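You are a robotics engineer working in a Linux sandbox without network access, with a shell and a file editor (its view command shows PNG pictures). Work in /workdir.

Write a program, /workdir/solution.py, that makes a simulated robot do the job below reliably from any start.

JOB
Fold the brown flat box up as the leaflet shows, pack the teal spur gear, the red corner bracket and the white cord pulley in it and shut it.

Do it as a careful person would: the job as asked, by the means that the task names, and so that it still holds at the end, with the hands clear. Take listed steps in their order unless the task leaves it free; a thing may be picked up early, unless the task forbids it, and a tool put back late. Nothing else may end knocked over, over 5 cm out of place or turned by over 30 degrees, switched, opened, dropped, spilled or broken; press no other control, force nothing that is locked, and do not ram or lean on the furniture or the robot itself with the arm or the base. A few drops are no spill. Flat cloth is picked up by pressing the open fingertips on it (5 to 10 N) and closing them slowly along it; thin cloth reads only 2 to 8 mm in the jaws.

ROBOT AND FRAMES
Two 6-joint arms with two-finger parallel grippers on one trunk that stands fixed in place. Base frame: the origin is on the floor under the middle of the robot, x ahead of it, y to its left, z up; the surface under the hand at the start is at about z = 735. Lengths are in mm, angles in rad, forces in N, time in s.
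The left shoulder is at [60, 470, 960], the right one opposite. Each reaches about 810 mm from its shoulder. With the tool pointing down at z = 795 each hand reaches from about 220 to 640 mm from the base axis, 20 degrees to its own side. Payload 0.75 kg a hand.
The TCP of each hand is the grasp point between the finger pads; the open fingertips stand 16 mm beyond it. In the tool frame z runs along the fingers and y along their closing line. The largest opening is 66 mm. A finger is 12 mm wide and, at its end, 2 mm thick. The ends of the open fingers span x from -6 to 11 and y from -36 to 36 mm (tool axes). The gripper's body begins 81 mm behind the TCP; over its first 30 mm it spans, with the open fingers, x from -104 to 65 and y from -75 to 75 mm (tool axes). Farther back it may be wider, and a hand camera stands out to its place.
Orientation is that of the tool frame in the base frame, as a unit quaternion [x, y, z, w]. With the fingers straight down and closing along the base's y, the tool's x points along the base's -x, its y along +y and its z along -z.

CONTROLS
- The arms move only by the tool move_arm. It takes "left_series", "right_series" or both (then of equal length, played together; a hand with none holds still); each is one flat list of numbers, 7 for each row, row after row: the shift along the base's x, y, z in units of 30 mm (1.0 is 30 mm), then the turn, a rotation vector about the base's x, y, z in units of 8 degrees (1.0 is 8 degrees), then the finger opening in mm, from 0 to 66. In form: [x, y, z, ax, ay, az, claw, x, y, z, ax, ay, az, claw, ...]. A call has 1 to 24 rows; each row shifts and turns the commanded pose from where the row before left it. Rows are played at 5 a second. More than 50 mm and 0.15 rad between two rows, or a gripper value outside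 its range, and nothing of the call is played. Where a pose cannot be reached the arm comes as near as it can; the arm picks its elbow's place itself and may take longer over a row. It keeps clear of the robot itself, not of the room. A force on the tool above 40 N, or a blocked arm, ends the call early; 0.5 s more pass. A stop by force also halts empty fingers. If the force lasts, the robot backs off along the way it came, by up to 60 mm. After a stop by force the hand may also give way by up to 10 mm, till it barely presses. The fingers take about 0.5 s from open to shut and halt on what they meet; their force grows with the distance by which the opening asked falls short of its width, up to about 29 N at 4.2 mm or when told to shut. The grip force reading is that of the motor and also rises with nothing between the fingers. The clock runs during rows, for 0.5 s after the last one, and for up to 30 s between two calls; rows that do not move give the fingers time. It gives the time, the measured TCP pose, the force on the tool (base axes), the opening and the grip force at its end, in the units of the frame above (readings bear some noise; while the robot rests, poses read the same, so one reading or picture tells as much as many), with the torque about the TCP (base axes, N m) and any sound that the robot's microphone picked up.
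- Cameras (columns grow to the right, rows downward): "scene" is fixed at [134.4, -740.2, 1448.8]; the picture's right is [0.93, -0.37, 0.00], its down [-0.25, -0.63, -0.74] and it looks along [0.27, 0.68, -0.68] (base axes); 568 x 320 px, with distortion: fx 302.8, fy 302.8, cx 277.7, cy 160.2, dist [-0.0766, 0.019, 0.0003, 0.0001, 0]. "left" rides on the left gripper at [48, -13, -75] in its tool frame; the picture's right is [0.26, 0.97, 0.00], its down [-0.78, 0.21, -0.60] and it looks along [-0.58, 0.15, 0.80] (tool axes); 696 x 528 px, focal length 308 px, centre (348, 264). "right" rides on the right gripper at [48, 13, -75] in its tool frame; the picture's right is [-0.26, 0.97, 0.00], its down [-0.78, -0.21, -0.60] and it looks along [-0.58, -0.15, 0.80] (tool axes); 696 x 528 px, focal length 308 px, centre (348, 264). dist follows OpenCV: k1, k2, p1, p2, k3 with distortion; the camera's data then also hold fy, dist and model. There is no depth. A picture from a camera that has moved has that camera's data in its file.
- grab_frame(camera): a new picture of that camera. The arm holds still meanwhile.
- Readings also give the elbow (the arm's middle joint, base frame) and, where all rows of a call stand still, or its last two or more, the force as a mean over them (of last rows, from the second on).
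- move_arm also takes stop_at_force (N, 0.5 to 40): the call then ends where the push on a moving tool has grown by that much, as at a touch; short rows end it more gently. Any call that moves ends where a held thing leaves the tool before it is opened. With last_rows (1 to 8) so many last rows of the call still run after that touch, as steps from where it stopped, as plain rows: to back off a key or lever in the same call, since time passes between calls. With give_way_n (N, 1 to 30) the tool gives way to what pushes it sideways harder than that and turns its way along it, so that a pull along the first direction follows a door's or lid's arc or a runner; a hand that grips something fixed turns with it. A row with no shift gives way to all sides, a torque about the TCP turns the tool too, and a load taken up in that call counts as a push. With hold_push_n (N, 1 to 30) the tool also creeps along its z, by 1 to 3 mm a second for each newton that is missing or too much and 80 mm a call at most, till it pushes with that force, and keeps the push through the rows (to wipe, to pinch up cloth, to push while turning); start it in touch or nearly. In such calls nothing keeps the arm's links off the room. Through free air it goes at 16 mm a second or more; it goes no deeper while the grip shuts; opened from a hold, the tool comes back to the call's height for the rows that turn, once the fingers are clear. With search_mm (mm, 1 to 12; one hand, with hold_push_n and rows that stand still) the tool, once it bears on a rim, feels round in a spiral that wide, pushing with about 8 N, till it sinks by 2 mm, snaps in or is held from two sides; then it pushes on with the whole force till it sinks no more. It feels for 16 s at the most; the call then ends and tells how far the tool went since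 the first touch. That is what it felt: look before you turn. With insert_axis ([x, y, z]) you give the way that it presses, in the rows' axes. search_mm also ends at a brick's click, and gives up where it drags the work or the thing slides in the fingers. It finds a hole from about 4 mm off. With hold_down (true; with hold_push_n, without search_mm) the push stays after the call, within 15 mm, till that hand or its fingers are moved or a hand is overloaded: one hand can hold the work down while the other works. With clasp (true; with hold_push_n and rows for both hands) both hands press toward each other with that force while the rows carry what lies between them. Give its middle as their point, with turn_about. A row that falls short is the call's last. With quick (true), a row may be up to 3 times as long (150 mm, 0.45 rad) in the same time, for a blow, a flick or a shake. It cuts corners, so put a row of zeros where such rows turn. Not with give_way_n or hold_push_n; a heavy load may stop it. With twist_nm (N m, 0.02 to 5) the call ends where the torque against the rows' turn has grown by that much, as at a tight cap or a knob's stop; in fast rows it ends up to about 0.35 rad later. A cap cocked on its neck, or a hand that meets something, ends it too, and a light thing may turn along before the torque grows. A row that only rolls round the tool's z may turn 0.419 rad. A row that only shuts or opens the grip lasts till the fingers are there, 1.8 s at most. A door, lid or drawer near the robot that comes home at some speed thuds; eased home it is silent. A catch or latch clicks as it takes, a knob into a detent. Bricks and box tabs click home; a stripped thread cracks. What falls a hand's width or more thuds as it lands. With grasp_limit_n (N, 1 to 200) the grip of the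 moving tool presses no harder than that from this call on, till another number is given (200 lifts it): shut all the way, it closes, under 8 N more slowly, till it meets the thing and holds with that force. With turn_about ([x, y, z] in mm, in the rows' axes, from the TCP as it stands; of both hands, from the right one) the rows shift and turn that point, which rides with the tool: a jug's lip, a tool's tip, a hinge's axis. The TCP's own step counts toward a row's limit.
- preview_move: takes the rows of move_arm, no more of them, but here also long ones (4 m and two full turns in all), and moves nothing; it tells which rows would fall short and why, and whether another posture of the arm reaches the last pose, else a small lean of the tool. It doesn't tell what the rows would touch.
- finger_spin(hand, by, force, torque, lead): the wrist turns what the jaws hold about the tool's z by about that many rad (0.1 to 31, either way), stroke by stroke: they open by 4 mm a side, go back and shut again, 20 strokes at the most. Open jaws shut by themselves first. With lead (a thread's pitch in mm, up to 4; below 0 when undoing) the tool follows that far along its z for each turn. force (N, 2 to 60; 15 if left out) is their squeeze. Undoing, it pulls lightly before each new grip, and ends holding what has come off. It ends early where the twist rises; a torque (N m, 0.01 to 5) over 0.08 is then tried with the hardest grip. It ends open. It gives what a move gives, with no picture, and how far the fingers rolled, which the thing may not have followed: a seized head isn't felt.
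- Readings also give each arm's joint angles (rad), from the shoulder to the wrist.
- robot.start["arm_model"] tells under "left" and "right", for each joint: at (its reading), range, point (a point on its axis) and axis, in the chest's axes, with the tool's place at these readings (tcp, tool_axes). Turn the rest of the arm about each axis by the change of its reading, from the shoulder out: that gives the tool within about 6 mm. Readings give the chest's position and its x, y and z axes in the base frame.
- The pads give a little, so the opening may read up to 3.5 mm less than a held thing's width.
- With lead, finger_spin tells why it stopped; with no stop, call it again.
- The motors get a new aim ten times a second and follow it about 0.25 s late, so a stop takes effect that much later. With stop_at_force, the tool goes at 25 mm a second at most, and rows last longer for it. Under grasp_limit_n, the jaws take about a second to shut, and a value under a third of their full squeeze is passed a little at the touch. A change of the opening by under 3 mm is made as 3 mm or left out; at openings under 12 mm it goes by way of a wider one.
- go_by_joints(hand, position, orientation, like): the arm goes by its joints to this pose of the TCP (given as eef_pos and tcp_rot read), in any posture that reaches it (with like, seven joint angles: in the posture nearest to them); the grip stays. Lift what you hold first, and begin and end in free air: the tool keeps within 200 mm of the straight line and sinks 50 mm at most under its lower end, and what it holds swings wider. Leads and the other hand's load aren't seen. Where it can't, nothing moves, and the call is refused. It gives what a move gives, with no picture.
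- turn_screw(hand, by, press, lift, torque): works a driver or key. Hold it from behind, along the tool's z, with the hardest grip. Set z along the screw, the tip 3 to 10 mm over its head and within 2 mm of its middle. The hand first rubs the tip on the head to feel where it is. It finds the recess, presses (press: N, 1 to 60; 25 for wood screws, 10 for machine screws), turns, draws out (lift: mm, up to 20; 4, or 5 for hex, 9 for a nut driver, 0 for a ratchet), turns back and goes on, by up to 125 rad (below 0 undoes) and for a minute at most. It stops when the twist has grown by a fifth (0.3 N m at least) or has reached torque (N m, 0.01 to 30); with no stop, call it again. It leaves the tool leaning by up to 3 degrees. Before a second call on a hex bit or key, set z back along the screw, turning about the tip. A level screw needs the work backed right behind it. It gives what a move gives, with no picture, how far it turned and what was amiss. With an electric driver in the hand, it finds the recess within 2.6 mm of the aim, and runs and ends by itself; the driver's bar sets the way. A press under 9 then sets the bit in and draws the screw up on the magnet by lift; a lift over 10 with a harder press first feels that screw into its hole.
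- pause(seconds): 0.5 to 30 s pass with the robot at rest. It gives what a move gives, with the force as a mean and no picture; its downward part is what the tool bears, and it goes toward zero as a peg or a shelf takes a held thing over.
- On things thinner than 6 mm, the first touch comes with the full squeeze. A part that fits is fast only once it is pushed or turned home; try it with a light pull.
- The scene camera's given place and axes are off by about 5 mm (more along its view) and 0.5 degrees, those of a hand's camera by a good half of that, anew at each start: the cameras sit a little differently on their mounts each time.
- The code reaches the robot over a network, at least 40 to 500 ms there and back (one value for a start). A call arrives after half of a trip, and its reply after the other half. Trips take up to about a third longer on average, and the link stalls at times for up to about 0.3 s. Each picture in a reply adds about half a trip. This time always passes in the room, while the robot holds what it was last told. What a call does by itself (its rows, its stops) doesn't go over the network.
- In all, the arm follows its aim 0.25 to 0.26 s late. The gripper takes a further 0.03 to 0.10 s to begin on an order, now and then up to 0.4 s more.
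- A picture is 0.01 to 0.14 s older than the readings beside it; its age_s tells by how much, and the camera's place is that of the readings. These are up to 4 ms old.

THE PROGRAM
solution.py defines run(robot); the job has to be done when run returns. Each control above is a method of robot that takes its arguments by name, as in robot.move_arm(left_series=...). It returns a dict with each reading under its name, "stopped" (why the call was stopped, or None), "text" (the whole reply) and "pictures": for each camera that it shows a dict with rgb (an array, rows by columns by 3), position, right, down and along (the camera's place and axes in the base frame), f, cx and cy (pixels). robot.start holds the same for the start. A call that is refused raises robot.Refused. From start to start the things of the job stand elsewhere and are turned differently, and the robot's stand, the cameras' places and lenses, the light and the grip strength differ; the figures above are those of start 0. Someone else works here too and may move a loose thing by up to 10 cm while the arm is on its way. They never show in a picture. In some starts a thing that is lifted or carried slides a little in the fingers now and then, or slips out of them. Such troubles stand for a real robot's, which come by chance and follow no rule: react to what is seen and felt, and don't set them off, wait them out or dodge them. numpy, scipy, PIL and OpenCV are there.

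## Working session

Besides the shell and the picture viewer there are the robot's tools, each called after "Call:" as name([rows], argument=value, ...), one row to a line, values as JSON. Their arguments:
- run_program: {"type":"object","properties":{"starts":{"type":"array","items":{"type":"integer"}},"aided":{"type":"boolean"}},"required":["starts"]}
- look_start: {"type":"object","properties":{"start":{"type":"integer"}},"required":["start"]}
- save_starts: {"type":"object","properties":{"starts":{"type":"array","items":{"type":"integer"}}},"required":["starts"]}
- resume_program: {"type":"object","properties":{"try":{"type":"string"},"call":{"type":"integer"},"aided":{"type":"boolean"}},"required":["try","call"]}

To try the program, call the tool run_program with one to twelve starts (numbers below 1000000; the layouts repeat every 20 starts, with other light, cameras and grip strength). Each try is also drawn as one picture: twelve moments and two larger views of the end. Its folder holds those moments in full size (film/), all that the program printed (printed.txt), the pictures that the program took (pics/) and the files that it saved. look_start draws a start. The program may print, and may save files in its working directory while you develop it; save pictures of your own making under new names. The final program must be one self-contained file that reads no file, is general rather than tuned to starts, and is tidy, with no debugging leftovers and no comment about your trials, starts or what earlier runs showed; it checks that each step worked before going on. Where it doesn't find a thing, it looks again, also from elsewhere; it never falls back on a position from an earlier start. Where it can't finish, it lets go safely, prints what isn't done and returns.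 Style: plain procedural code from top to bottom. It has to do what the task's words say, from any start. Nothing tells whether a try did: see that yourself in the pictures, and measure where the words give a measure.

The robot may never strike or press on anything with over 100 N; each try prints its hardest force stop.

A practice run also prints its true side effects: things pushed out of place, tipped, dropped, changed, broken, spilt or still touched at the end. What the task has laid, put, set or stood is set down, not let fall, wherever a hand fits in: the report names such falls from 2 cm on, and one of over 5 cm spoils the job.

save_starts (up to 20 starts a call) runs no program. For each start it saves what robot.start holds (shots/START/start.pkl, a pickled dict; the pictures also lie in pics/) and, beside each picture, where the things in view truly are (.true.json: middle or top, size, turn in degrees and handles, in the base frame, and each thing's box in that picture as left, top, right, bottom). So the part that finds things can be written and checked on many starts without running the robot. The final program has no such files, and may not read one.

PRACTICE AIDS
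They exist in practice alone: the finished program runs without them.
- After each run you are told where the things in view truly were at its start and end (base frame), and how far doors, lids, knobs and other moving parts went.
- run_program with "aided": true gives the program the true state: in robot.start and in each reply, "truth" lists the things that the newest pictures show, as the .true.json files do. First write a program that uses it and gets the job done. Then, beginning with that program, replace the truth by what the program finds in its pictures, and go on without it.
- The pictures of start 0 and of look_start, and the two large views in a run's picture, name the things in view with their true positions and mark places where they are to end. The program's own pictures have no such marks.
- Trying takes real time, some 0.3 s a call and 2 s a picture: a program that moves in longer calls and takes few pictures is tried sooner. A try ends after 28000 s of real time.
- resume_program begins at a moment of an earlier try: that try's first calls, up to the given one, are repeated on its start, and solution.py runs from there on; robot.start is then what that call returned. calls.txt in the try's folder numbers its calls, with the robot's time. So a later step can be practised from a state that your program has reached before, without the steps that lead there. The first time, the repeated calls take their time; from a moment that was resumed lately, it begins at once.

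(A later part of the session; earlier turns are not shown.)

```bash
cd /workdir && cat src/c_see.py src/d_cal.py
```

```text
# ---------------------------------------------------------------- the box's panels


def both_halves(half):
    return half + [(-x, y) for x, y in half[::-1]]


def mirrored(outline, mx, my=1):
    return [(mx * x, my * y) for x, y in outline][::mx * my]


SIDE = [(91.5, -84), (144.5, -84), (144.5, 84), (91.5, 84)]
EAR = [(94.7, 83.3), (142.6, 83.3), (142.6, 123.1), (132.6, 143.2), (94.7, 143.2)]
WING = [(86, -296.5), (132, -278.8), (132, -195.5), (122.9, -177.5), (114, -163.8), (104.9, -153.8), (96, -147.9),
        (86, -146)]
# name: parent, direction in which it lies from its crease, the crease's distance, outline on the flat blank
PANELS = {
    'floor': (None, None, 0, both_halves([(91.5, -86.5), (91.5, 86.5)])),
    'far side': ('floor', (1, 0, 0), 91.5, SIDE),
    'near side': ('floor', (-1, 0, 0), 91.5, mirrored(SIDE, -1)),
    'far front ear': ('far side', (0, 1, 0), 83.3, EAR),
    'far back ear': ('far side', (0, -1, 0), 83.3, mirrored(EAR, 1, -1)),
    'near front ear': ('near side', (0, 1, 0), 83.3, mirrored(EAR, -1)),
    'near back ear': ('near side', (0, -1, 0), 83.3, mirrored(EAR, -1, -1)),
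    'front wall': ('floor', (0, 1, 0), 86.5, both_halves([(92.8, 86.5), (92.8, 139.4)])),
    'wall top': ('front wall', (0, 1, 0), 139.4, both_halves([(89, 139.4), (88.7, 146.4)])),
    'inner wall': ('wall top', (0, 1, 0), 146.4, both_halves(
        [(88.7, 146.4), (85.9, 197.4), (68.2, 197.5), (65.7, 200.5), (35.3, 200.5), (32.3, 197.5)])),
    'back wall': ('floor', (0, -1, 0), 86.5, both_halves([(91.5, -139.9), (91.5, -86.5)])),
    'lid': ('back wall', (0, -1, 0), 139.9, both_halves([(87, -303.3), (87, -139.9)])),
    'far wing': ('lid', (1, 0, 0), 86, WING),
    'near wing': ('lid', (-1, 0, 0), 86, mirrored(WING, -1)),
    'flap': ('lid', (0, -1, 0), 303.3, both_halves([(70.5, -347), (82.2, -303.3)])),
}
NAMES = list(PANELS)
INDEX = {name: CREASES.start + i for i, name in enumerate(NAMES[1:])}
HALF_CARD = 1.5


def edge_samples(spacing=4.0):
    """Points along all panels' edges on the flat blank, their outward normals and their panels."""
    points, normals, owners = [], [], []
    for i, name in enumerate(NAMES):
        outline = np.array(PANELS[name][3], float)
        for a, b in zip(outline, np.roll(outline, -1, 0)):
            count, d = int(np.ceil(np.linalg.norm(b - a) / spacing)), unit(b - a)
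            points += [[*(a + (b - a) * (k + 0.5) / count), 0] for k in range(count)]
            normals += [[d[1], -d[0], 0]] * count
            owners += [i] * count
    return np.array(points), np.array(normals), np.array(owners)


EDGE, EDGE_NORMAL, EDGE_PANEL = edge_samples()


def panel_frames(x):
    """For each panel the turn and shift that take the flat blank's mid-plane to the base frame."""
    bx, by, yaw = x[BOX]
    frames = {'floor': (rot_z(yaw), np.array([bx, by, TABLE + HALF_CARD]))}
    for name in NAMES[1:]:
        parent, (dx, dy, _), distance, _ = PANELS[name]
        R, shift = frames[parent]
        fold, pivot = rot([dy * x[INDEX[name]], -dx * x[INDEX[name]], 0]), np.array([dx, dy, 0]) * distance
        frames[name] = (R @ fold, shift + R @ (pivot - fold @ pivot))
    return frames


def placed(x, points, owners):
    frames = list(panel_frames(x).values())
    turns, shifts = np.array([f[0] for f in frames]), np.array([f[1] for f in frames])
    return np.einsum('nij,nj->ni', turns[owners], points) + shifts[owners]


def box_axes():
    return rot_z(S.x[BOX][2])


def at(x, y, z):
    """A point of the box frame in the base frame."""
    return np.array([*S.x[BOX][:2], TABLE]) + box_axes() @ [x, y, z]


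def in_box(point):
    return box_axes().T @ (point - at(0, 0, 0))


def angle(name):
    return S.x[INDEX[name]] / DEG


def doubt(part, spread):
    """Forget what was known about this part of the estimate, down to the given spread."""
    index = np.atleast_1d(np.arange(len(S.x))[part])
    S.P[index, index] += np.square(spread)


def expect(name, degrees, spread):
    S.x[INDEX[name]] = degrees * DEG
    doubt(INDEX[name], spread * DEG)


# ---------------------------------------------------------------- cameras


def prepare(name, picture):
    """Add to a picture what the fits need: the camera's mount, and where card, mat and fingers show."""
    u, _, v = np.linalg.svd(np.array([picture['right'], picture['down'], picture['along']], float).T)
    view = SimpleNamespace(name=name, R=u @ v, place=np.array(picture['position'], float),
                           focal=np.array([picture['f'], picture.get('fy', picture['f'])]),
                           centre=np.array([picture['cx'], picture['cy']]), dist=picture.get('dist'))
    view.rgb = cv2.GaussianBlur(np.asarray(picture['rgb'], np.float32), (0, 0), 0.7)
    r, g, b = np.moveaxis(view.rgb + 4, 2, 0)
    view.free = np.ones(r.shape, np.uint8)
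    if name in HANDS:
        view.q = read_angles(name)
        tcp, R = chain(name, view.q)[:2]
        view.R, view.place = R.T @ view.R, R.T @ (view.place - tcp)
        for side in (1, -1):
            finger = [(x, side * (S.reply[name + '_opening'] / 2 + y), z)
                      for z, xs, ys in ((17, (-4, 11), (-2, 4)), (-40, (-26, 22), (-2, 28))) for x in xs for y in ys]
            corners = pixels(view, (view.R, view.place + view_shift(name)), np.array(finger))[0]
            cv2.fillConvexPoly(view.free, cv2.convexHull(corners.astype(np.int32)), 0)
    view.card = ((r > 1.1 * g) & (r < 1.9 * g) & (r > 1.35 * b) & (r > 30) & (view.free > 0)).astype(np.float32)
    view.mat = ((g > 1.15 * r) & (g > 25) & (view.free > 0)).astype(np.float32)
    return view


def view_shift(hand):
    return S.x[ARM[hand]][12:15]


def snap(name):
    return prepare(name, S.robot.grab_frame(camera=name)['pictures'][name])


def camera(view, x):
    """True axes and place of the camera that took this view."""
    if view.name == 'scene':
        return rot(x[SCENE][3:]) @ view.R, view.place + x[SCENE][:3]
    c = x[ARM[view.name]]
    tcp, R = true_tool(view.name, view.q, x)
    return R @ view.R @ rot(c[15:18]), tcp + R @ (view.place + c[12:15])


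def to_pixels(view, local):
    uv = local[..., :2] / np.maximum(local[..., 2:], 10)
    if view.dist is not None:
        r2 = np.minimum(np.sum(uv ** 2, -1, keepdims=True), 2)
        uv = uv * (1 + view.dist[0] * r2 + view.dist[1] * r2 ** 2)
    return view.centre + view.focal * uv


def pixels(view, pose, points):
    local = (points - pose[1]) @ pose[0]
    return to_pixels(view, local), local[..., 2]


def sample(image, uv, order=1):
    return map_coordinates(image, [uv[..., 1], uv[..., 0]], order=order, cval=0)


def from_above(view, image, height, cell):
    """The image laid on a level plane over the table; also the base x and y of its rows and columns."""
    xs, ys = np.arange(60, 820, cell), np.arange(-760, 520, cell)
    grid = np.stack([*np.meshgrid(xs, ys, indexing='ij'), np.full((len(xs), len(ys)), TABLE + height)], -1)
    uv, depth = pixels(view, camera(view, S.x), grid)
    return (sample(image, uv) * (depth > 20)).astype(np.float32), xs, ys


# ---------------------------------------------------------------- finding the box in a view


def find_blank(views):
    """Match the flat blank's shape, at every place and turn, to the card that the views show."""
    cell, half = 5.0, 80
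    layers = [from_above(v, v.card - v.mat, 3, cell) for v in views]
    seen = cv2.copyMakeBorder(np.clip(sum(layer[0] for layer in layers), -1, 1), *[half] * 4, cv2.BORDER_CONSTANT)
    best = (-np.inf,)
    for yaw in np.arange(-180, 180, 3) * DEG:
        shape = np.zeros((2 * half + 1, 2 * half + 1), np.float32)
        for panel in PANELS.values():
            corners = np.array(panel[3]) @ rot_z(yaw)[:2, :2].T / cell + half
            cv2.fillPoly(shape, [np.round(corners[:, ::-1] * 16).astype(np.int32)], 1, shift=4)
        rim = cv2.dilate(shape, np.ones((11, 11))) - shape
        core = cv2.erode(shape, np.ones((11, 11)))
        _, score, _, (col, row) = cv2.minMaxLoc(cv2.matchTemplate(seen, shape - 0.7 * core - rim, cv2.TM_CCORR))
        best = max(best, (score, layers[0][1][row], layers[0][2][col], yaw))
    return best


def silhouette(view, x):
    """The edge samples that stand against the background: flat points, panels, pixels, image normals."""
    pose = camera(view, x)
    up = np.array([0, 0, HALF_CARD])
    middle = placed(x, EDGE, EDGE_PANEL)
    facing = np.sign(np.sum((placed(x, EDGE + up, EDGE_PANEL) - middle) * (pose[1] - middle), 1))
    points = EDGE + facing[:, None] * up
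    uv, depth = pixels(view, pose, placed(x, points, EDGE_PANEL))
    along = pixels(view, pose, placed(x, points + np.cross(up, EDGE_NORMAL), EDGE_PANEL))[0] - uv
    normal = along[:, ::-1] * [-1, 1] * facing[:, None] / (np.linalg.norm(along, axis=1)[:, None] + 1e-9)
    covered = np.zeros(view.card.shape, np.uint8)
    for i in range(len(NAMES)):
        cv2.fillPoly(covered, [np.round(np.clip(uv[EDGE_PANEL == i], -5000, 5000) * 4).astype(np.int32)], 1, shift=2)
    keep = (depth > 30) & (sample(covered, uv + 3 * normal, 0) + sample(covered, uv + 7 * normal, 0) == 0)
    return points[keep], EDGE_PANEL[keep], uv[keep], normal[keep]


def derivative(function, x, index):
    y = function(x)
    columns = []
    for i in index:
        nudged = x.copy()
        nudged[i] += 1e-4
        columns.append((function(nudged) - y) / 1e-4)
    return y, np.array(columns).T


def box_in_camera(view, x):
    R, place = camera(view, x)
    box_R, box_place = panel_frames(x)['floor']
    return R.T @ box_R, R.T @ (box_place - place)


def rough_fit(view, index):
    """Search the whole doubt about box and camera for the pose that best parts card from mat."""
    R0, t0 = box_in_camera(view, S.x)

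    def twist(x):
        R, t = box_in_camera(view, x)
        return np.r_[unrot(R @ R0.T), t - t0]

    J = derivative(twist, S.x, index)[1]
    P = S.P[np.ix_(index, index)]
    prior = J @ P @ J.T + np.diag(np.r_[[1e-6] * 3, [0.1] * 3])
    points, owners, _, normal = silhouette(view, S.x)
    if len(points) < 20:
        return S.x
    pick = np.linspace(0, len(points) - 1, 160).astype(int)
    local, normal = (placed(S.x, points[pick], owners[pick]) - at(0, 0, HALF_CARD)) @ box_axes() @ R0.T, normal[pick]
    random = np.random.default_rng(0)
    mean, cov = np.zeros(6), 1.5 * prior
    for blur in (16, 12, 9, 7, 5, 4, 3, 2, 2):
        card, mat = (cv2.GaussianBlur(m, (0, 0), blur) for m in (view.card, view.mat))
        tries = random.multivariate_normal(mean, cov, 900)
        uv = to_pixels(view, local @ Rotation.from_rotvec(tries[:, :3]).as_matrix().transpose(0, 2, 1)
                       + (t0 + tries[:, 3:])[:, None])
        inner, outer = uv - 1.3 * blur * normal, uv + 1.3 * blur * normal
        score = np.sum(sample(card, inner, 0) * sample(mat, outer, 0), 1)
        score -= 0.3 * np.sum(tries @ np.linalg.inv(prior) * tries, 1)
        elite = tries[np.argsort(-score)[:40]]
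        mean, cov = elite.mean(0), 1.6 * np.cov(elite.T) + 0.02 * cov
    x = S.x.copy()
    x[index] += P @ J.T @ np.linalg.solve(prior, mean)
    return x


def find_edges(view, uv, normal, reach):
    """Along each normal, the strongest step from card to background; also which samples could show one."""
    steps = np.arange(-reach - 3, reach + 3.01, 0.5)
    line = uv[:, None] + normal[:, None] * steps[:, None]
    level = sample(view.rgb[..., 0] - 0.7 * view.rgb[..., 2], line)
    fall = level[:, :-2] - level[:, 2:]
    n, k = np.arange(len(uv)), fall[:, 5:-5].argmax(1) + 5
    before, peak, after = fall[n, k - 1], fall[n, k], fall[n, k + 1]
    offset = steps[k + 1] + 0.25 * (before - after) / np.minimum(before - 2 * peak + after, -1e-6)
    found = uv + normal * offset[:, None]
    clear = sample(view.free, line, 0).min(1) > 0
    good = (clear & (peak >= before) & (peak >= after) & (peak > 0.1 * level[n, k - 4])
            & (sample(view.card, found - 2.5 * normal, 0) > 0)
            & (sample(view.mat, found + 3 * normal, 0) + sample(view.mat, found + 7 * normal, 0) > 0))
    known = view.card + view.mat
    shown = clear & (sample(known, uv - 4 * normal, 0) > 0) & (sample(known, uv + 7 * normal, 0) > 0)
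    return found, good, shown


def fine_fit(view, x, index):
    """Iterated Kalman update by the outline's edges.  Gives estimate, covariance, and hits and chances by panel."""
    size = len(index)
    information = np.zeros((size + 6, size + 6))
    information[:size, :size] = np.linalg.inv(S.P[np.ix_(index, index)])
    information[size:, size:] = np.diag(np.r_[[0.06 * DEG] * 3, [0.3] * 3] ** -2)
    x = np.r_[x, np.zeros(6)]  # the last six take up this one picture's own pose error
    start, free = np.r_[S.x, np.zeros(6)], np.r_[index, len(S.x) + np.arange(6)]
    for reach in (9, 6, 4, 2.5):
        points, owners, uv, normal = silhouette(view, x)
        found, good, shown = find_edges(view, uv, normal, reach)

        def misses(x):
            R, place = camera(view, x)
            uv = pixels(view, (R @ rot(x[-6:-3]), place + x[-3:]), placed(x, points, owners))[0]
            return np.sum((uv - found) * normal, 1)

        miss, J = derivative(misses, x, free)
        change = np.zeros(size + 6)
        for _ in range(6):
            weight = good / (1 + ((miss + J @ change) / (reach / 4)) ** 2) / 1.0 ** 2
            H = information + J.T @ (J * weight[:, None])
            change = -np.linalg.solve(H, information @ (x - start)[free] + J.T @ (weight * miss))
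        x[free] += change
    hit = good & (abs(miss + J @ change) < 1.5)
    prior, posterior = S.P[np.ix_(index, index)], np.linalg.inv(H)[:size, :size]
    gain = S.P[:, index] @ information[:size, :size]
    return (S.x + gain @ (x - start)[index], S.P - gain @ (prior - posterior) @ gain.T,
            np.bincount(owners[hit], minlength=len(NAMES)), np.bincount(owners[shown | hit], minlength=len(NAMES)))


def fit(view):
    """Improve the estimate by one view, if the box's outline is found in it.  Gives the hits by panel."""
    index = np.r_[SCENE if view.name == 'scene' else ARM[view.name], BOX, CREASES]
    x, P, hits, chances = fine_fit(view, rough_fit(view, index), index)
    S.last = hits, chances
    if hits.sum() < 40 or hits.sum() < 0.7 * chances.sum():
        return None
    S.x, S.P = x, (P + P.T) / 2
    return dict(zip(NAMES, hits))


# ---------------------------------------------------------------- getting ready

SIGHT = np.array([-0.43, 0, 0.9])  # the part of a hand's picture that the fingers leave free, tool axes
LENS = np.array([48.0, 0, -75])


def begin(robot):
    S.robot, S.reply = robot, robot.start
    S.x = np.zeros(CREASES.stop)
    S.P = np.diag(np.r_[ARM_SPREAD, ARM_SPREAD, [5] * 3, [0.5 * DEG] * 3, 8, 8, 2 * DEG, [0.1 * DEG] * 14] ** 2)
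    S.point = {h: TIP for h in HANDS}
    S.command = {h: (read_pose(h)[0] + [0, 0, 6], tool(0)) for h in HANDS}
    S.angles = {h: read_angles(h) for h in HANDS}
    S.aim = {h: aim(where(h), read_pose(h)[1], OPEN) for h in HANDS}
    S.way = {h: np.zeros(6) for h in HANDS}
    S.lag = {h: LAG.copy() for h in HANDS}
    S.lag_cov = {h: np.diag(LAG_SPREAD ** 2) for h in HANDS}


def parked(hand):
    return aim([270, -310 * MIRROR[hand], 960], tool(25 * MIRROR[hand]), OPEN)


def heading(hand, point):
    """Direction from this hand's shoulder to a point."""
    dx, dy = point[:2] - SHOULDER[hand][:2]
    return np.arctan2(dy, dx) / DEG


def view_of(hand, target, R, distance):
    """An aim from which this hand's camera sees the target, shifted toward the shoulder till it is in reach."""
    tip = target - R @ (SIGHT * distance + LENS - TIP)
    tip[2] = max(tip[2], TABLE + 125)
    tip[0] = np.clip(tip[0], 230, 480)
    for _ in range(40):
        if reachable(hand, tip, R):
            break
        tip[:2] += 10 * unit(np.array([250, -250 * MIRROR[hand]]) - tip[:2])
    return aim(tip, R, OPEN)


def calibrate(hand):
    """Look at the flat blank in varied postures, which tells how this arm and its camera truly sit."""
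    good = 0
    for turn, lean, toward, distance in ((0, 0, 0, 380), (0, 15, 180, 330), (-45, 20, 60, 300), (-85, 25, 0, 270),
                                         (-30, 25, -70, 270), (0, 25, 0, 260), (45, 20, -60, 300), (85, 25, 0, 270),
                                         (30, 25, 70, 270), (0, 0, 0, 250)):
        target = at(0, -60 + 70 * -MIRROR[hand], 0)
        radial = heading(hand, target)
        R = tool(radial + turn, lean, radial + toward)
        move(free=True, **{hand: view_of(hand, target, R, distance)})
        good += fit(snap(hand)) is not None
    return good >= 6
```

```bash
cd /workdir && cat src/e_fold.py src/f_steps.py
```

```text
# ---------------------------------------------------------------- hands on the card

YIELD = 190.0  # N mm at which a full-length crease gives
ELASTIC = 19.0  # degrees of bend at which it does
UP = np.array([0.0, 0, 1])
PRESS = 22.0  # N with which one hand holds the card down while the other works


def overfold(rest):
    """How far a crease has to be held folded to spring back to this angle."""
    return min(180.0, (rest + 5.5) / 0.63)


def box_tool(yaw, lean=0.0, toward=0.0):
    return box_axes() @ tool(yaw, lean, toward)


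def joints_at(hand, place, R):
    return motor_angles(hand, place - R @ TIP, R)


def go_to(hand, target, height=130):
    """Travel to an aim through free air, no lower than this height, turning the way that the wrist can."""
    steer(hand, TIP)
    place, R, grip, _ = S.aim[hand]
    z = max(TABLE + height, min(place[2], target[0][2]))
    first, last = np.array([*place[:2], max(z, place[2])]), np.array([*target[0][:2], max(z, target[0][2])])
    q0, q1 = joints_at(hand, first, R), joints_at(hand, last, target[1])
    half_way = aim((first + last) / 2, true_tool(hand, (q0 + q1) / 2, S.x)[1], target[2])
    return move(free=True, **{hand: [aim(first, R, grip), half_way, aim(last, *target[1:3]), target]})


def withdraw(hand):
    move(**{hand: aim(*S.aim[hand][:3])})
    go_to(hand, parked(hand))


def hold(hand, x, y, R, force=PRESS, z=3):
    """Press the card down with the shut fingertips."""
    low = z + 5.3 * abs(R[2, 0]) + 2 * abs(R[2, 1])
    go_to(hand, aim(at(x, y, low + 12), R, 0))
    move(step=4, **{hand: [aim(at(x, y, low), R, 0), aim(at(x, y, low), R, 0, -force * UP)]})


def work(hand, holder, path, **options):
    """Lead a hand along a path while the holder, pressing on the card, takes up part of its push."""
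    place, R, grip, force = S.aim[holder]
    against = [aim(place, R, grip, [*(-0.45 * p[3][:2]), force[2]]) for p in path]
    return move(**{hand: path, holder: against}, **options)


def swing(name, side):
    """For a panel whose parent lies flat: a point of its crease, its level direction, its length."""
    _, out, distance, outline = PANELS[name]
    across_box = side * np.array([abs(out[1]), abs(out[0]), 0])
    return at(*(distance * np.array(out) + across_box + HALF_CARD * UP)), box_axes() @ out


def swung(out, degrees):
    """Directions along a panel and across it, the way it folds."""
    c, s = np.cos(degrees * DEG), np.sin(degrees * DEG)
    return out * c + UP * s, UP * c - out * s


def by_finger(place, R, out, grip, force=NO_FORCE):
    """An aim for the inner edge of the fingertip that lies toward out."""
    return aim(place - R[:, 1] * np.sign(R[:, 1] @ out) * grip / 2, R, grip, force)


def touch_edge(hand, holder, edge, out, R, push):
    """Land one open finger on the mat beside a flat panel and push on its edge.  Gives the mat's felt height."""
    rim = edge - UP
    go_to(hand, by_finger(rim + 6 * out + 12 * UP, R, out, OPEN))
    move(step=3, **{hand: [by_finger(rim + 4.5 * out, R, out, OPEN, -f * UP) for f in (0, 3)]})
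    felt = UP * (where(hand) - S.aim[hand][0])
    work(hand, holder, [by_finger(rim + felt, R, out, OPEN, -push * out - f * UP) for f in (3, 0)], step=2)
    rep('land', hand, holder)
    return felt


def raise_edge(hand, holder, crease, out, length, R, push, until, elastic=ELASTIC):
    """Crease a flat panel a little by the friction of one open finger that pushes on its edge."""
    rim, first = crease + length * out - UP, 5
    felt = touch_edge(hand, holder, crease + length * out, out, R, first)
    path = []
    for degrees in np.linspace(0, until, 11)[1:]:
        along, across = swung(out, degrees)
        part = min(1, degrees / elastic)
        force = across * YIELD / length * part - along * min(push, first + 14 * part)
        path.append(by_finger(crease + felt + length * along - across, R, out, OPEN, force))
    work(hand, holder, path, step=4, wait=14)
    rep('raised', hand, holder)
    slipped = (path[-1][0] - where(hand)) @ along > 9
    place = where(hand) + 20 * UP * slipped
    work(hand, holder, [aim(place, R, OPEN), by_finger(rim + 8 * out + UP * (place - rim), R, out, OPEN)], step=10)
    return felt


def pushing(crease, out, length, R, degrees, moment, grip=None):
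    """An aim whose outer finger leans a panel over to this angle, against this moment of its crease."""
    along, across = swung(out, degrees)
    place = crease + length * along - HALF_CARD * across - 10 * (along if degrees > 90 else UP)
    place[2] = max(place[2], crease[2] - 0.5)
    way = across if degrees > 80 else unit(0.18 * UP - out)
    force = way * moment / (way @ across) / (length - 10 * (degrees > 90))
    return by_finger(place, R, out, np.interp(degrees, (40, 90), (OPEN, 26)) if grip is None else grip, force)


def fold_flat(name, hand, holder, lift_at, push_at, length, yaw, rest):
    crease, out = swing(name, lift_at)
    R = box_tool(yaw, 5, np.arctan2(*-np.array(PANELS[name][1])[1::-1]) / DEG)
    felt = raise_edge(hand, holder, crease, out, length, R, 12, 24)
    rep('lifted', hand)
    clear_report('lift ' + name)
    over, crease = overfold(rest), swing(name, push_at)[0] + felt
    rim = crease + (length + 6) * out
    work(hand, holder, [by_finger(rim + z * UP, R, out, OPEN) for z in (12, 0)], step=6)
    work(hand, holder, [pushing(crease, out, length, R, a, YIELD * np.clip((a - 6) / ELASTIC, 0, 1))
                        for a in np.arange(6, 61, 6)], step=6)
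    rep('60', hand, holder)
    R = box_tool(yaw)
    work(hand, holder, [pushing(crease, out, length, R, a, YIELD) for a in np.linspace(70, over - 8, 9)], step=10)
    target, across = pushing(crease, out, length, R, over, 0)[0], swung(out, over)[1]
    moment, held = YIELD, 0
    for _ in range(20):
        work(hand, holder, [pushing(crease, out, length, R, over, moment)], wait=1)
        short = (target - where(hand)) @ across
        rep(('over', round(moment), round(short, 1)), hand)
        moment += np.clip(15 * short, -60, 50) * (abs(short) > 0.7)
        held += short < 1.5
        if held == 6 or moment > 3.5 * YIELD:
            break
    expect(name, over, 0)
    work(hand, holder, [pushing(crease, out, length, R, a, 0) for a in np.linspace(over - 10, rest - 12, 7)], step=10)
    expect(name, rest, 4)
    rep('folded', hand)
    clear_report('push ' + name)


def frame_with(name, angles):
    """A panel's turn and shift if some creases had these angles."""
    x = S.x.copy()
    for crease, degrees in angles.items():
        x[INDEX[crease]] = degrees * DEG
    return panel_frames(x)[name]


def riding(name, degrees, point, R):
    """Place and axes of something that rides with a panel, given on the flat blank."""
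    turn, shift = frame_with(name, {name: degrees})
    return turn @ [*point, 0] + shift, turn @ R


def astride(pointing, face):
    """Tool axes on the flat blank: the fingers point along a heading and close across the card."""
    z, y = rot_z(pointing * DEG)[:, 0], face * UP
    return np.array([np.cross(y, z), y, z]).T


def handy(hand, name, degrees, point, pointing):
    """Of the two ways to be astride a panel at this angle, the one that leaves the wrist more room to roll."""
    return min((astride(pointing, face) for face in (1, -1)),
               key=lambda R: abs(joints_at(hand, *riding(name, degrees, point, R))[5]))


def bend(hand, name, point, pointing, rest, gap=30, height=90):
    """Pinch a standing panel, fold it beyond the angle wanted, let it spring back and let go."""
    start, over = angle(name), overfold(rest)
    R = handy(hand, name, (start + over) / 2, point, pointing)
    place, axes = riding(name, start, point, R)
    go_to(hand, aim(place - 40 * axes[:, 2], axes, gap), height)
    move(step=12, **{hand: aim(place, axes, gap)})
    move(wait=2, **{hand: aim(place, axes, 0)})
    rep(('pinched', S.reply[hand + '_opening']), hand)
    move(step=8, **{hand: [aim(*riding(name, a, point, R), 0) for a in np.linspace(start, over, 30)]})
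    S.reply = S.robot.pause(seconds=7)
    rep('over', hand)
    move(step=8, **{hand: [aim(*riding(name, a, point, R), 0) for a in np.linspace(over, rest, 12)]})
    place, axes = riding(name, rest, point, R)
    move(wait=2, **{hand: aim(place, axes, 20)})
    move(step=15, **{hand: aim(place - 40 * axes[:, 2], axes, 20)})
    expect(name, rest, 4)
    rep('bent', hand)
    clear_report(name)


def reaching(hand, points):
    """The most upright tool axes with which this hand works at all these points with a well bent elbow."""
    radial = heading(hand, np.mean(points, 0))
    for lean in range(0, 41, 5):
        R = tool(radial, lean, radial)
        if all(joints_at(hand, p, R)[2] > 1.05 for p in points):
            break
    return R


def slide(goal, spots):
    """Drag the box to a pose, with each hand's fingertips pressing on a spot of the flat card."""
    poses = np.linspace(S.x[BOX], goal, 13)
    paths = {}
    for hand, (x, y) in spots.items():
        points = np.array([[*p[:2], TABLE] + rot_z(p[2]) @ [x, y, 0] for p in poses])
        R = reaching(hand, points)
        hold(hand, x, y, R, 11)
        way = unit(points[-1] - points[0] + 1e-6) * min(1, np.linalg.norm(points[-1] - points[0]) / 4)
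        paths[hand] = [aim([*p[:2], S.aim[hand][0][2]], R, 0, 3.6 * way - 11 * UP) for p in points]
    move(step=8, wait=1, **paths)
    rep('slid', *spots)
    move(**{h: aim(where(h), S.aim[h][1], 0) for h in spots})
    S.x[BOX] = goal
    doubt(BOX, [12, 12, 3 * DEG])
    clear_report('slide')


# ---------------------------------------------------------------- the leaflet's steps


def fold_side(name):
    m = PANELS[name][1][0]
    hand, holder = ('right', 'left')[::m]
    half = 90 - 90 * m
    hold(holder, 5 - 45 * m - 10 * (m < 0) - 5 * (m > 0), -30 * m, box_tool(half - 90, 29, half - 50))
    fold_flat(name, hand, holder, -48 * m, -70 * m, 53, half + 90, 88)
    for ear in (name.replace('side', 'front ear'), name.replace('side', 'back ear')):
        expect(ear, -12, 8)
    withdraw(hand)
    withdraw(holder)


def fold_ears(end):
    hand, holder = ('left', 'right')[::end]
    hold(holder, 0, -180 * end, box_tool(0, 5, 90 * end), 12)
    for side, m in (('far', 1), ('near', -1)):
        bend(hand, side + (' front ear' if end > 0 else ' back ear'), (125 * m, 123 * end), 90 + 90 * m, 87)
    withdraw(hand)
    withdraw(holder)


def rolling(wall, roll, felt):
    """The left hand's aim with the front wall and the inner wall folded so far: the finger that is
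    nearer to the box pushes the inner wall, the other one backs the front wall."""
    out, top = box_axes()[:, 1], min(90, 0.65 * roll)
    turn, shift = frame_with('inner wall', {'front wall': wall, 'wall top': top, 'inner wall': roll - top})
    along, across = turn[:, 1], turn[:, 2]
    edge = turn @ [45, 197.5, -HALF_CARD] + shift + felt
    lean = np.interp(roll, (80, 110), (24, 0))
    if wall + roll < 90:
        place = edge - 14 * UP
        place[2] = max(place[2], TABLE + 1 + felt[2])
    else:
        place = edge - np.interp(roll, (90, 155), (14, 5)) * along
    place += np.interp(roll, (60, 120), (2, 0)) * out
    if wall < 90:
        way = unit(0.18 * UP - out)
        lever = np.cross(edge - at(0, 86.5 if wall else 143, HALF_CARD), way) @ box_axes()[:, 0]
        force = way * YIELD * min(1, roll / 38) / lever
    else:
        force = across * YIELD / 38 - out * np.interp(roll, (70, 155), (0, 8)) - UP * np.interp(roll, (100, 155), (0, 4))
    span = (88 - in_box(place)[1]) / np.cos(lean * DEG)
    grip = np.interp(roll, (45, 60, 80, 100), (0, 62, 62, span)) if roll < 100 else span
    return by_finger(place, box_tool(0, lean, -90), -out, grip, force)


def rock():
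    place, R, grip, force = S.aim['left']
    place = at(45, 83, 9)
    move(wait=4, left=aim(place, R, 0))
    rep(('shut', S.reply['left_opening'], S.reply['left_grip_force']), 'left')
    S.x[BOX][:2] += box_axes()[:2, 1] * (in_box(where('left'))[1] - 83)
    move(wait=1, left=aim(at(45, 81, 9), R, 14))
    rep(('eased', S.reply['left_opening'], S.reply['left_grip_force']), 'left')
    move(wait=5, squeeze=10, left=aim(at(45, 83, 9), R, 0, -3 * UP))
    rep(('light', S.reply['left_opening'], S.reply['left_grip_force']), 'left')
    checkpoint('shut')
    move(right=aim(*S.aim['right'][:3]))
    R = box_tool(90, 22, 35)
    move(right=[aim(at(-10, -85, 75), S.aim['right'][1], 0), aim(at(-62, -85, 85), R, 0)])
    move(free=True, right=[aim(at(-62, 78, 75), R, 0), aim(at(-62, 78, 66), R, 0)])
    for f in (0, 4, 8, 12, 16, 20, 24):
        move(step=4, wait=2, right=aim(at(-62, 78, 57), R, 0, -f * UP))
        rep(('press', f, S.reply['left_opening'], S.reply['left_grip_force']), 'left', 'right')
        if 'click' in S.reply['text']:
            say([k for k in S.reply], S.reply.get('heard'))
            break
    move(right=aim(at(-62, 78, 57), R, 0, -3 * UP))
    move(wait=3, left=aim(place, S.aim['left'][1], 40))
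    rep('open', 'left', 'right')
    move(left=aim(at(45, 83, 80), S.aim['left'][1], 40))
    withdraw('left')
    rep('gone', 'left', 'right')
    withdraw('right')


def roll_front_wall():
    hold('right', 0, -44, box_tool(0, 30, 90))
    felt = raise_edge('left', 'right', at(0, 143, HALF_CARD), box_axes()[:, 1], 54.5, box_tool(0, 5, -90), 12, 35, 38)
    rep('lifted', 'left')
    R = box_tool(0, 24, -90)
    go_to('left', aim(at(45, 208, 12) + felt, R, 0), 40)
    move(step=4, left=aim(at(45, 208, 1) + felt, R, 0))
    for part in ([(0, r) for r in range(10, 46, 5)], [(w, 45) for w in range(5, 46, 5)], [(w, 45) for w in range(50, 91, 5)], [(90, r) for r in range(50, 81, 5)], [(90, r) for r in range(85, 156, 5)]):
        work('left', 'right', [rolling(w, r, felt) for w, r in part], step=8)
        rep((part[-1], S.reply['left_opening']), 'left', 'right')
    rock()
    rep('open', 'left', 'right')
    for name in ('front wall', 'wall top', 'inner wall'):
        expect(name, 90, 2)
    clear_report('front wall')
    withdraw('left')
```

```bash
cd /workdir && cat src/g_lid.py src/h_shut.py dev/hooks.py dev/dry.py mk.sh dry.sh
```

```text
def lid_frame(wall, lid, flap=0.0, name='lid'):
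    return frame_with(name, {'back wall': wall, 'lid': lid, 'flap': flap})


def on_flap(wall, lid, flap=0.0, pull=0.0):
    """The aim of a hand that pinches the flap and pulls on it, with the three creases bent so far."""
    turn, shift = lid_frame(wall, lid, flap, 'flap')
    return aim(turn @ [0, -325, 0] + shift, turn @ astride(65, 1), 0, pull * turn @ [0, -1, 0.3])


def raise_lid():
    hold('left', 0, 10, box_tool(0, 20, -90), 15)
    back = -box_axes()[:, 1]
    raise_edge('right', 'left', at(0, -139.9, HALF_CARD), back, 207.1, box_tool(0, 5, 90), 5, 37)
    snap('scene');rep('set', 'right', 'left')
    R = on_flap(12, 26)[1]
    move(right=[by_finger(at(0, y, z), R, back, OPEN) for y, z in ((-375, 90), (-375, 15), (-319, 15))])
    snap('scene');rep('under', 'right', 'left')
    move(step=12, right=[by_finger(on_flap(w, 7 + 1.6 * w)[0], R, back, OPEN) for w in range(0, 13, 3)])
    move(wait=2, right=on_flap(12, 26))
    snap('scene');rep(('pinched', S.reply['right_opening']), 'right', 'left')
    for part in (range(15, 40, 3), range(40, 60, 4), range(60, 91, 5)):
        work('right', 'left', [on_flap(w, np.interp(w, (12, 35), (26, 12)), 0, 3.5) for w in part], step=12)
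        snap('scene');rep(('lid', part[-1]), 'right', 'left')
    S.reply = S.robot.pause(seconds=6)
    snap('scene');rep('up', 'right', 'left')
    work('right', 'left', [on_flap(w, 10, 0, (w - 50) / 12) for w in range(85, 49, -5)])
    place, R = S.aim['right'][:2]
    move(wait=1, right=aim(place, R, OPEN))
    move(right=aim(place - 45 * R[:, 2], R, OPEN))
    expect('back wall', 48, 5)
    expect('lid', 10, 5)
    snap('right');rep('rest', 'right', 'left')
    clear_report('raise lid')


def round_wing(name, R, degrees, back=0.0, above=0.0):
    """The aim of a hand that has a wing, folded so far, and the lid between its fingers."""
    m, half = PANELS[name][1][0], (90 - degrees / 2) * DEG
    turn, shift = panel_frames(S.x)['lid']
    middle = np.array([-m * np.cos(half), 0, np.sin(half)])
    place = turn @ ([86 * m, -267 - above, 0] + middle * (38 * np.cos(half) - 7 - back)) + shift
    force = turn @ middle * np.interp(degrees, (76, 100, 125, 150), (0, 2.5, 2, 0)) * (back == 0)
    return aim(place, riding(name, 90 + degrees / 2, (0, 0), R)[1], min(OPEN, 76 * np.sin(half) + 3 + back), force)


def fold_wing(name):
    """Crease a wing by a pinch, then squeeze it against the lid so that it stays at over a right angle."""
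    point = (121 * PANELS[name][1][0], -269)
    bend('right', name, point, 90, 74, OPEN, 250)
    snap('scene');say(state())
    R = handy('right', name, 150, point, 90)
    go_to('right', round_wing(name, R, 74, 35, 95), 250)
    move(right=round_wing(name, R, 74, 35))
    move(step=10, right=round_wing(name, R, 74))
    rep('astride', 'right')
    for part in (range(80, 120, 8), range(120, 166, 9)):
        work('right', 'left', [round_wing(name, R, a) for a in part], step=8)
        snap('scene');rep(('squeezed', S.reply['right_opening'], S.reply['right_grip_force']), 'right')
    S.reply = S.robot.pause(seconds=7)
    rep('held', 'right')
    work('right', 'left', [round_wing(name, R, a, 2) for a in range(150, 89, -15)], step=8)
    move(right=[round_wing(name, R, 90, 35), round_wing(name, R, 90, 35, 95)])
    expect(name, 98, 4)
    snap('right');rep('wing', 'right')
    clear_report(name)


def fold_flap():
    bend('right', 'flap', (0, -328), 72, 57, OPEN, 250)


def tipping(wall, lid):
    """The right hand's aim when its upper finger has tipped back wall and lid over so far."""
    turn, shift = lid_frame(wall, lid)
    force = turn[:, 2] * np.interp(wall + lid, (55, 115, 130), (0, 2, 4))
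    return by_finger(turn @ [0, -190, -3] + shift, box_tool(0, 55, 90), box_axes()[:, 1], OPEN, force)


def tucking(lid, flap, push=0.0):
    """The left hand's aim with one fingertip on the lid and the other one on the flap."""
    (lid_turn, lid_shift), (turn, shift) = lid_frame(90, lid), lid_frame(90, lid, flap, 'flap')
    on_lid, on_flap = lid_turn @ [0, -280, -HALF_CARD] + lid_shift, turn @ [0, -327, -HALF_CARD] + shift
    span = box_axes().T @ (on_flap - on_lid)
    R = box_tool(0, np.arctan2(-span[2], span[1]) / DEG, -90)
    return aim((on_lid + on_flap) / 2, R, np.linalg.norm(span), push * turn[:, 2] + lid_turn[:, 2])


def bracing(push, behind=0.0):
    """The right hand's aim with its lower finger against the back wall."""
    ahead = box_axes()[:, 1]
    return by_finger(at(0, -88 - behind, 42), box_tool(0, 55, 90), -ahead, OPEN, push * ahead)


def shut_lid():
    ahead = box_axes()[:, 1]
    hold('left', 0, 80, box_tool(0, 55, -90), 18, 56)
    wall, lid = angle('back wall'), angle('lid')
    place, R = tipping(wall, lid)[:2]
    go_to('right', aim(place - 120 * ahead + 30 * UP, R, OPEN), 230)
    snap('scene');rep('behind', 'right', 'left')
    work('right', 'left', [tipping(w, l) for w, l in np.linspace((wall, lid), (90, lid + 12), 12)], step=12)
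    snap('scene');rep('upright', 'right', 'left')
    for part in (range(32, 46, 4), range(48, 63, 4)):
        work('right', 'left', [tipping(90, a) for a in part], step=4)
        snap('scene');rep('tipped', 'right', 'left')
    place, R = S.aim['left'][:2]
    move(left=[aim(place, R, 0), aim(place + 60 * ahead + 20 * UP, R, 0)])
    snap('left');rep('off', 'right', 'left')
    checkpoint('tipped')
    place, R, grip, _ = tucking(60, 57)
    go_to('left', aim(place + 25 * UP, R, grip), 170)
    snap('left');rep('above', 'right', 'left')
    move(step=6, left=[tucking(a, 57) for a in (60, 69)])
    rep('taken', 'right', 'left')
    move(step=4, right=[bracing(0, 7), bracing(0), bracing(1)])
    snap('left');rep('braced', 'right', 'left')
    for part in ((65, 73, 81), (89, 97), (106,)):
        pushes = [min(8.3, (f - 57) * 0.19) for f in part]
        move(step=4, wait=1, left=[tucking(69, f, p) for f, p in zip(part, pushes)], right=[bracing(p) for p in pushes])
        snap('left');rep(('flap', part[-1], S.reply['left_opening']), 'right', 'left')
    move(step=4, wait=1, left=[tucking(a, 106, 8.3) for a in (73, 77, 81)], right=[bracing(8.3)] * 3)
    snap('left');rep('in', 'right', 'left')
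    turn, shift = lid_frame(90, 81)
    tip = turn @ [0, -280, -HALF_CARD] + shift
    move(step=4, left=[by_finger(tip, box_tool(0, 20, -90), -ahead, g, -2 * UP) for g in (36, OPEN)], right=[bracing(3)] * 2)
    snap('left');rep('freed', 'right', 'left')
    for f in (2, 6, 10):
        move(step=4, wait=1, left=by_finger(at(0, 54, 56), box_tool(0, 15, -90), -ahead, OPEN, -f * UP))
        rep(('pressed', f), 'right', 'left')
    move(right=[bracing(0), bracing(0, 30)])
    withdraw('right')
    rep('right gone', 'left')
    withdraw('left')
    clear_report('shut')
# ---- development hooks
import pickle,time,os,copy
D=SimpleNamespace(log=[],calls=0,truth={},t0=time.time())
def fmt(v): return ','.join(f'{x:.1f}' for x in v)
def say(*a):
    with open('dbg.txt','a') as f: print(*[fmt(x) if isinstance(x,np.ndarray) else (round(x,1) if isinstance(x,float) else x) for x in a],file=f)
class Spy:
    def __init__(s,r): s.r=r;s.start=r.start;s.Refused=r.Refused;s.note(r.start)
    def note(s,r):
        D.fresh={t['name']:t for t in r.get('truth') or []};D.truth.update(D.fresh)
    def __getattr__(s,n):
        def f(**k):
            r=getattr(s.r,n)(**k);D.calls+=1;s.note(r)
            extra=[l for l in r.get('text','').split('\n') if not l.startswith(('left_','right_','chest','time_s','right joints','left joints','stops so far'))]
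            if n=='move_arm' and (extra or r['stopped']): say('  !',D.calls,r['stopped'],' '.join(extra)[:200])
            if n=='grab_frame': D.pic=r['pictures'][k['camera']]
            return r
        return f
TN={'far side':'left side','near side':'right side','far front ear':'left front ear','far back ear':'left back ear','near front ear':'right front ear','near back ear':'right back ear','far wing':'left lid wing','near wing':'right lid wing','flap':'lid flap'}
def tang(n):
    t=D.truth.get('brown flat box '+TN.get(n,n));return t['now'] if t else 0.
def abbr(n): return ''.join(w[0] for w in n.split()).upper() if n!='flap' else 'FL'
def tbox():
    b=D.truth.get('brown flat box');return np.array([*b['centre'][:2],(b['yaw']+360)%360-180]) if b else np.zeros(3)
def state():
    b=D.truth.get('brown flat box',{})
    return f"T[{','.join('%.0f'%v for v in tbox())}{' tilt%s'%b['tilt'] if b.get('tilt') else ''} "+' '.join(f"{abbr(n)}{tang(n):.0f}{'' if 'brown flat box '+TN.get(n,n) in D.fresh else '?'}" for n in NAMES[1:] if abs(tang(n))>1.5)+']'
def est(): return f"E[{fmt(S.x[BOX]/[1,1,DEG])} "+' '.join(f"{abbr(n)}{angle(n):.0f}" for n in NAMES[1:] if abs(angle(n))>1.5)+']'
def rep(tag,*hs): say(tag,*[f"{h[0]} {fmt(in_box(where(h)))} e {fmt(box_axes().T@(S.aim[h][0]-where(h)))} F{np.linalg.norm(S.reply[h+'_wrist_force']):.0f}" for h in hs],state())
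def snapshot(): return copy.deepcopy({k:v for k,v in vars(S).items() if k!='robot' and k!='reply'})|{'reply':{k:v for k,v in S.reply.items() if k not in('pictures','arm_model')}}
_snap=snap
def snap(name):
    v=_snap(name);D.log.append(dict(name=name,pic=D.pic,S=snapshot(),truth=copy.deepcopy(D.truth),call=D.calls));return v
_fit=fit
def fit(view):
    t=time.time();r=_fit(view)
    if D.verbose: say(f' fit#{len(D.log)-1}',view.name,'ok' if r else 'BAD',S.last[0].sum(),'/',S.last[1].sum(),est(),state())
    return r
D.verbose=True
def checkpoint(name):
    pickle.dump((snapshot(),D.truth),open(f'cp_{name}.pkl','wb'));say('== checkpoint',name,'call',D.calls)
def restore(robot,path):
    s,t=pickle.load(open(path,'rb'));vars(S).update(s);S.robot=robot;S.reply=robot.start;D.truth={**t,**D.truth}
def run(robot):
    try: main(Spy(robot))
    finally: pickle.dump(D.log,open('log.pkl','wb'));say('real',round(time.time()-D.t0),'calls',D.calls)
def cheat():
    "estimate := truth + gauge offset"
    S.x[BOX]=(tbox()+D.gauge)*[1,1,DEG]
    for n in NAMES[1:]: S.x[INDEX[n]]=tang(n)*DEG
D.gauge=np.array([3.4,-5.3,0])
def peek(hand,x,y,turn=0,lean=20,toward=0,dist=250,z=25):
    t=at(x,y,z);r=heading(hand,t);go_to(hand,view_of(hand,t,tool(r+turn,lean,r+toward),dist));v=snap(hand);say('peek',len(D.log)-1,state());return v
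_learn_lag=learn_lag
def learn_lag(h):
    A=lag_terms(h,S.angles[h],S.way[h]);miss=inverse(h,*S.command[h])-read_angles(h)-A@S.lag[h];d=jacobian(h,S.angles[h])@miss
    if np.linalg.norm(d[:3])>4.5: say('  lag miss',h,d[:3],d[3:]/DEG)
    _learn_lag(h)
_take_over=take_over
def take_over(h):
    _take_over(h);say('  take over',h,S.command[h][0]-read_pose(h)[0])
# clearance checks (used in real runs and in dry runs)
BODY={'rail':((-22,22),(-75,75),(-111,-81)),'motor':((-28,28),(-30,30),(-228,-111)),'d405':((-106,-22),(-23,23),(-135,-81)),'cam':((22,66),(-24,24),(-111,-70))}
def gboxes(grip):
    B=dict(BODY)
    for s in (1,-1):
        for i,(d0,d1) in enumerate(((0,24),(24,48),(48,72),(72,96))):
            d=(d0+d1)/2;ys=sorted((s*grip/2,s*(grip/2+2+.43*d)))
            B[f'f{i}{s}']=((max(-24,-1.9-.4*d),8.7+.2*d),tuple(ys),(15.3-d1,15.3-d0))
    return B
_gc={}
def gpoints(grip):
    g=round(grip/4)*4
    if g not in _gc:
        P=[];N=[];B=gboxes(g)
        for n,b in B.items():
            ax=[np.linspace(lo,hi,int((hi-lo)/14)+2) for lo,hi in b]
            p=np.stack(np.meshgrid(*ax,indexing='ij'),-1).reshape(-1,3);a=np.array(b)
            p=p[((p==a[:,0])|(p==a[:,1])).sum(1)>=2];P.append(p);N+=[n]*len(p)
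        _gc[g]=(np.vstack(P),np.array(N),np.array(list(B.values())),list(B))
    return _gc[g]
def boxdist(p,B):
    d=np.maximum(B[None,:,:,0]-p[:,None],p[:,None]-B[None,:,:,1]);return np.linalg.norm(np.maximum(d,0),axis=2)+np.minimum(d.max(2),0)
CL={}
def note(k,v,info=''):
    if k not in CL or v<CL[k][0]: CL[k]=(v,info)
def clearance(st):
    W={}
    for h,(q,grip) in st.items():
        tcp,R=true_tool(h,q,S.x);P,N,B,BN=gpoints(grip);pts=chain(h,q)[2]
        arm=pts[2]+np.linspace(0,1,12)[:,None]*(pts[3]-pts[2]);W[h]=(tcp,R,P@R.T+tcp,N,B,BN,arm)
        note(h[0]+'bend',(q[2]-.196)*100);note(h[0]+'q4',q[4]*100);note(h[0]+'lim',min((q-JOINT_MIN)[[0,1,3,5]].min(),(JOINT_MAX-q).min())*100)
        w=W[h][2];body=np.array([n[0]!='f' for n in N])
        d=boxdist(w,np.array([[[-500,176],[-600,600],[0,833]]]))[:,0];note('plate',d.min(),h[0]+N[d.argmin()])
        z=w[body,2]-TABLE;note('table',z.min(),h[0]+N[body][z.argmin()])
        E=(placed(S.x,EDGE,EDGE_PANEL)-tcp)@R;d=boxdist(E,B[:4]);i,j=np.unravel_index(d.argmin(),d.shape);note('card',d[i,j],h[0]+BN[j]+'/'+abbr(NAMES[EDGE_PANEL[i]]))
    for a,b in (('left','right'),('right','left')):
        d=boxdist((W[a][2]-W[b][0])@W[b][1],W[b][4]);i,j=np.unravel_index(d.argmin(),d.shape);note('hands',d[i,j],f'{a[0]}{W[a][3][i]}/{W[b][5][j]}')
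        d=boxdist((W[a][6]-W[b][0])@W[b][1],W[b][4])-35;note('hands',d.min(),a[0]+'arm')
def clear_report(tag):
    lim=dict(lbend=75,rbend=75,lq4=45,rq4=45,llim=15,rlim=15,plate=25,table=20,card=15,hands=40)
    say('CL',tag,*[f'{k}={v:.0f}{"("+i+")" if i else ""}' for k,(v,i) in CL.items() if v<lim[k]]);CL.clear()
D.rows={h:[] for h in HANDS};D.cur={}
_row_for=row_for
def row_for(hand,target):
    r=_row_for(hand,target);D.rows[hand].append((S.angles[hand].copy(),target[2]));return r
_move=move
def move(*a,**k):
    for h in HANDS: D.cur[h]=(S.angles[h].copy(),S.aim[h][2]);D.rows[h]=[]
    r=_move(*a,**k)
    if D.check:
        for i in range(max(len(v) for v in D.rows.values())): clearance({h:(D.rows[h][i] if D.rows[h] else D.cur[h]) for h in HANDS})
    return r
D.check=False
class Fake:
    Refused=Exception
    def __init__(s): s.t=0;s.start=s.reading({'left':np.array([.469,.155,1.665,0,1.342,.466]),'right':np.array([.469,.155,1.665,0,1.342,.466])})
    def reading(s,q):
        r={'stopped':None,'time_s':s.t,'text':''}
        for h in HANDS:
            tcp,R=chain(h,q[h])[:2];r[h+'_eef_pos']=tcp;r[h+'_tcp_rot']=Rotation.from_matrix(R).as_quat();r[h+'_opening']=S.aim[h][2] if hasattr(S,'aim') else 66
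            r[h+'_grip_force']=0;r[h+'_wrist_force']=r[h+'_ft_torque']=np.zeros(3)
        return r
    def move_arm(s,grasp_limit_n=0,**k): s.t+=.8+len(next(iter(k.values())))/35;return s.reading(S.angles)
    def pause(s,seconds): s.t+=seconds;return s.reading(S.angles)
def dry(box):
    global say,snap,fit,rep,learn_lag,checkpoint
    say=lambda *a:print(*[fmt(x) if isinstance(x,np.ndarray) else x for x in a]);snap=fit=rep=learn_lag=checkpoint=lambda *a,**k:None
    begin(Fake());S.x[BOX]=np.array(box)*[1,1,DEG];move(left=parked('left'),right=parked('right'));D.check=True
def margin(st,fingers=()):
    "worst normalised margin of a static two-hand pose; st: hand->(tip,R,grip)"
    CL.clear();clearance({h:(joints_at(h,p,R),g) for h,(p,R,g) in st.items()})
    for h in fingers:
        p,R,g=st[h];B=gpoints(g)[2];E=(placed(S.x,EDGE,EDGE_PANEL)-(p-R@TIP))@R;k=[i for i,n in enumerate(gpoints(g)[3]) if n[0]=='f' and n[1]!='0'];note('fing',boxdist(E,B[k]).min())
    lim=dict(lbend=65,rbend=65,lq4=35,rq4=35,llim=0,rlim=0,plate=5,table=0,card=0,hands=5,fing=-8)
    return min(v-lim[k] for k,(v,i) in CL.items()),{k:(round(v),i) for k,(v,i) in CL.items() if v-lim[k]<30}
#!/bin/bash
# usage: mk.sh experiment.py [out] -> solution.py with hooks
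cd /workdir; cat src/[a-y]_*.py dev/hooks.py dev/dry.py $1 > ${2:-solution.py}; python3 -m py_compile ${2:-solution.py}
#!/bin/bash
cd /workdir; ./mk.sh $1 tmp/dryrun.py && shift && python3 tmp/dryrun.py "$@"
```

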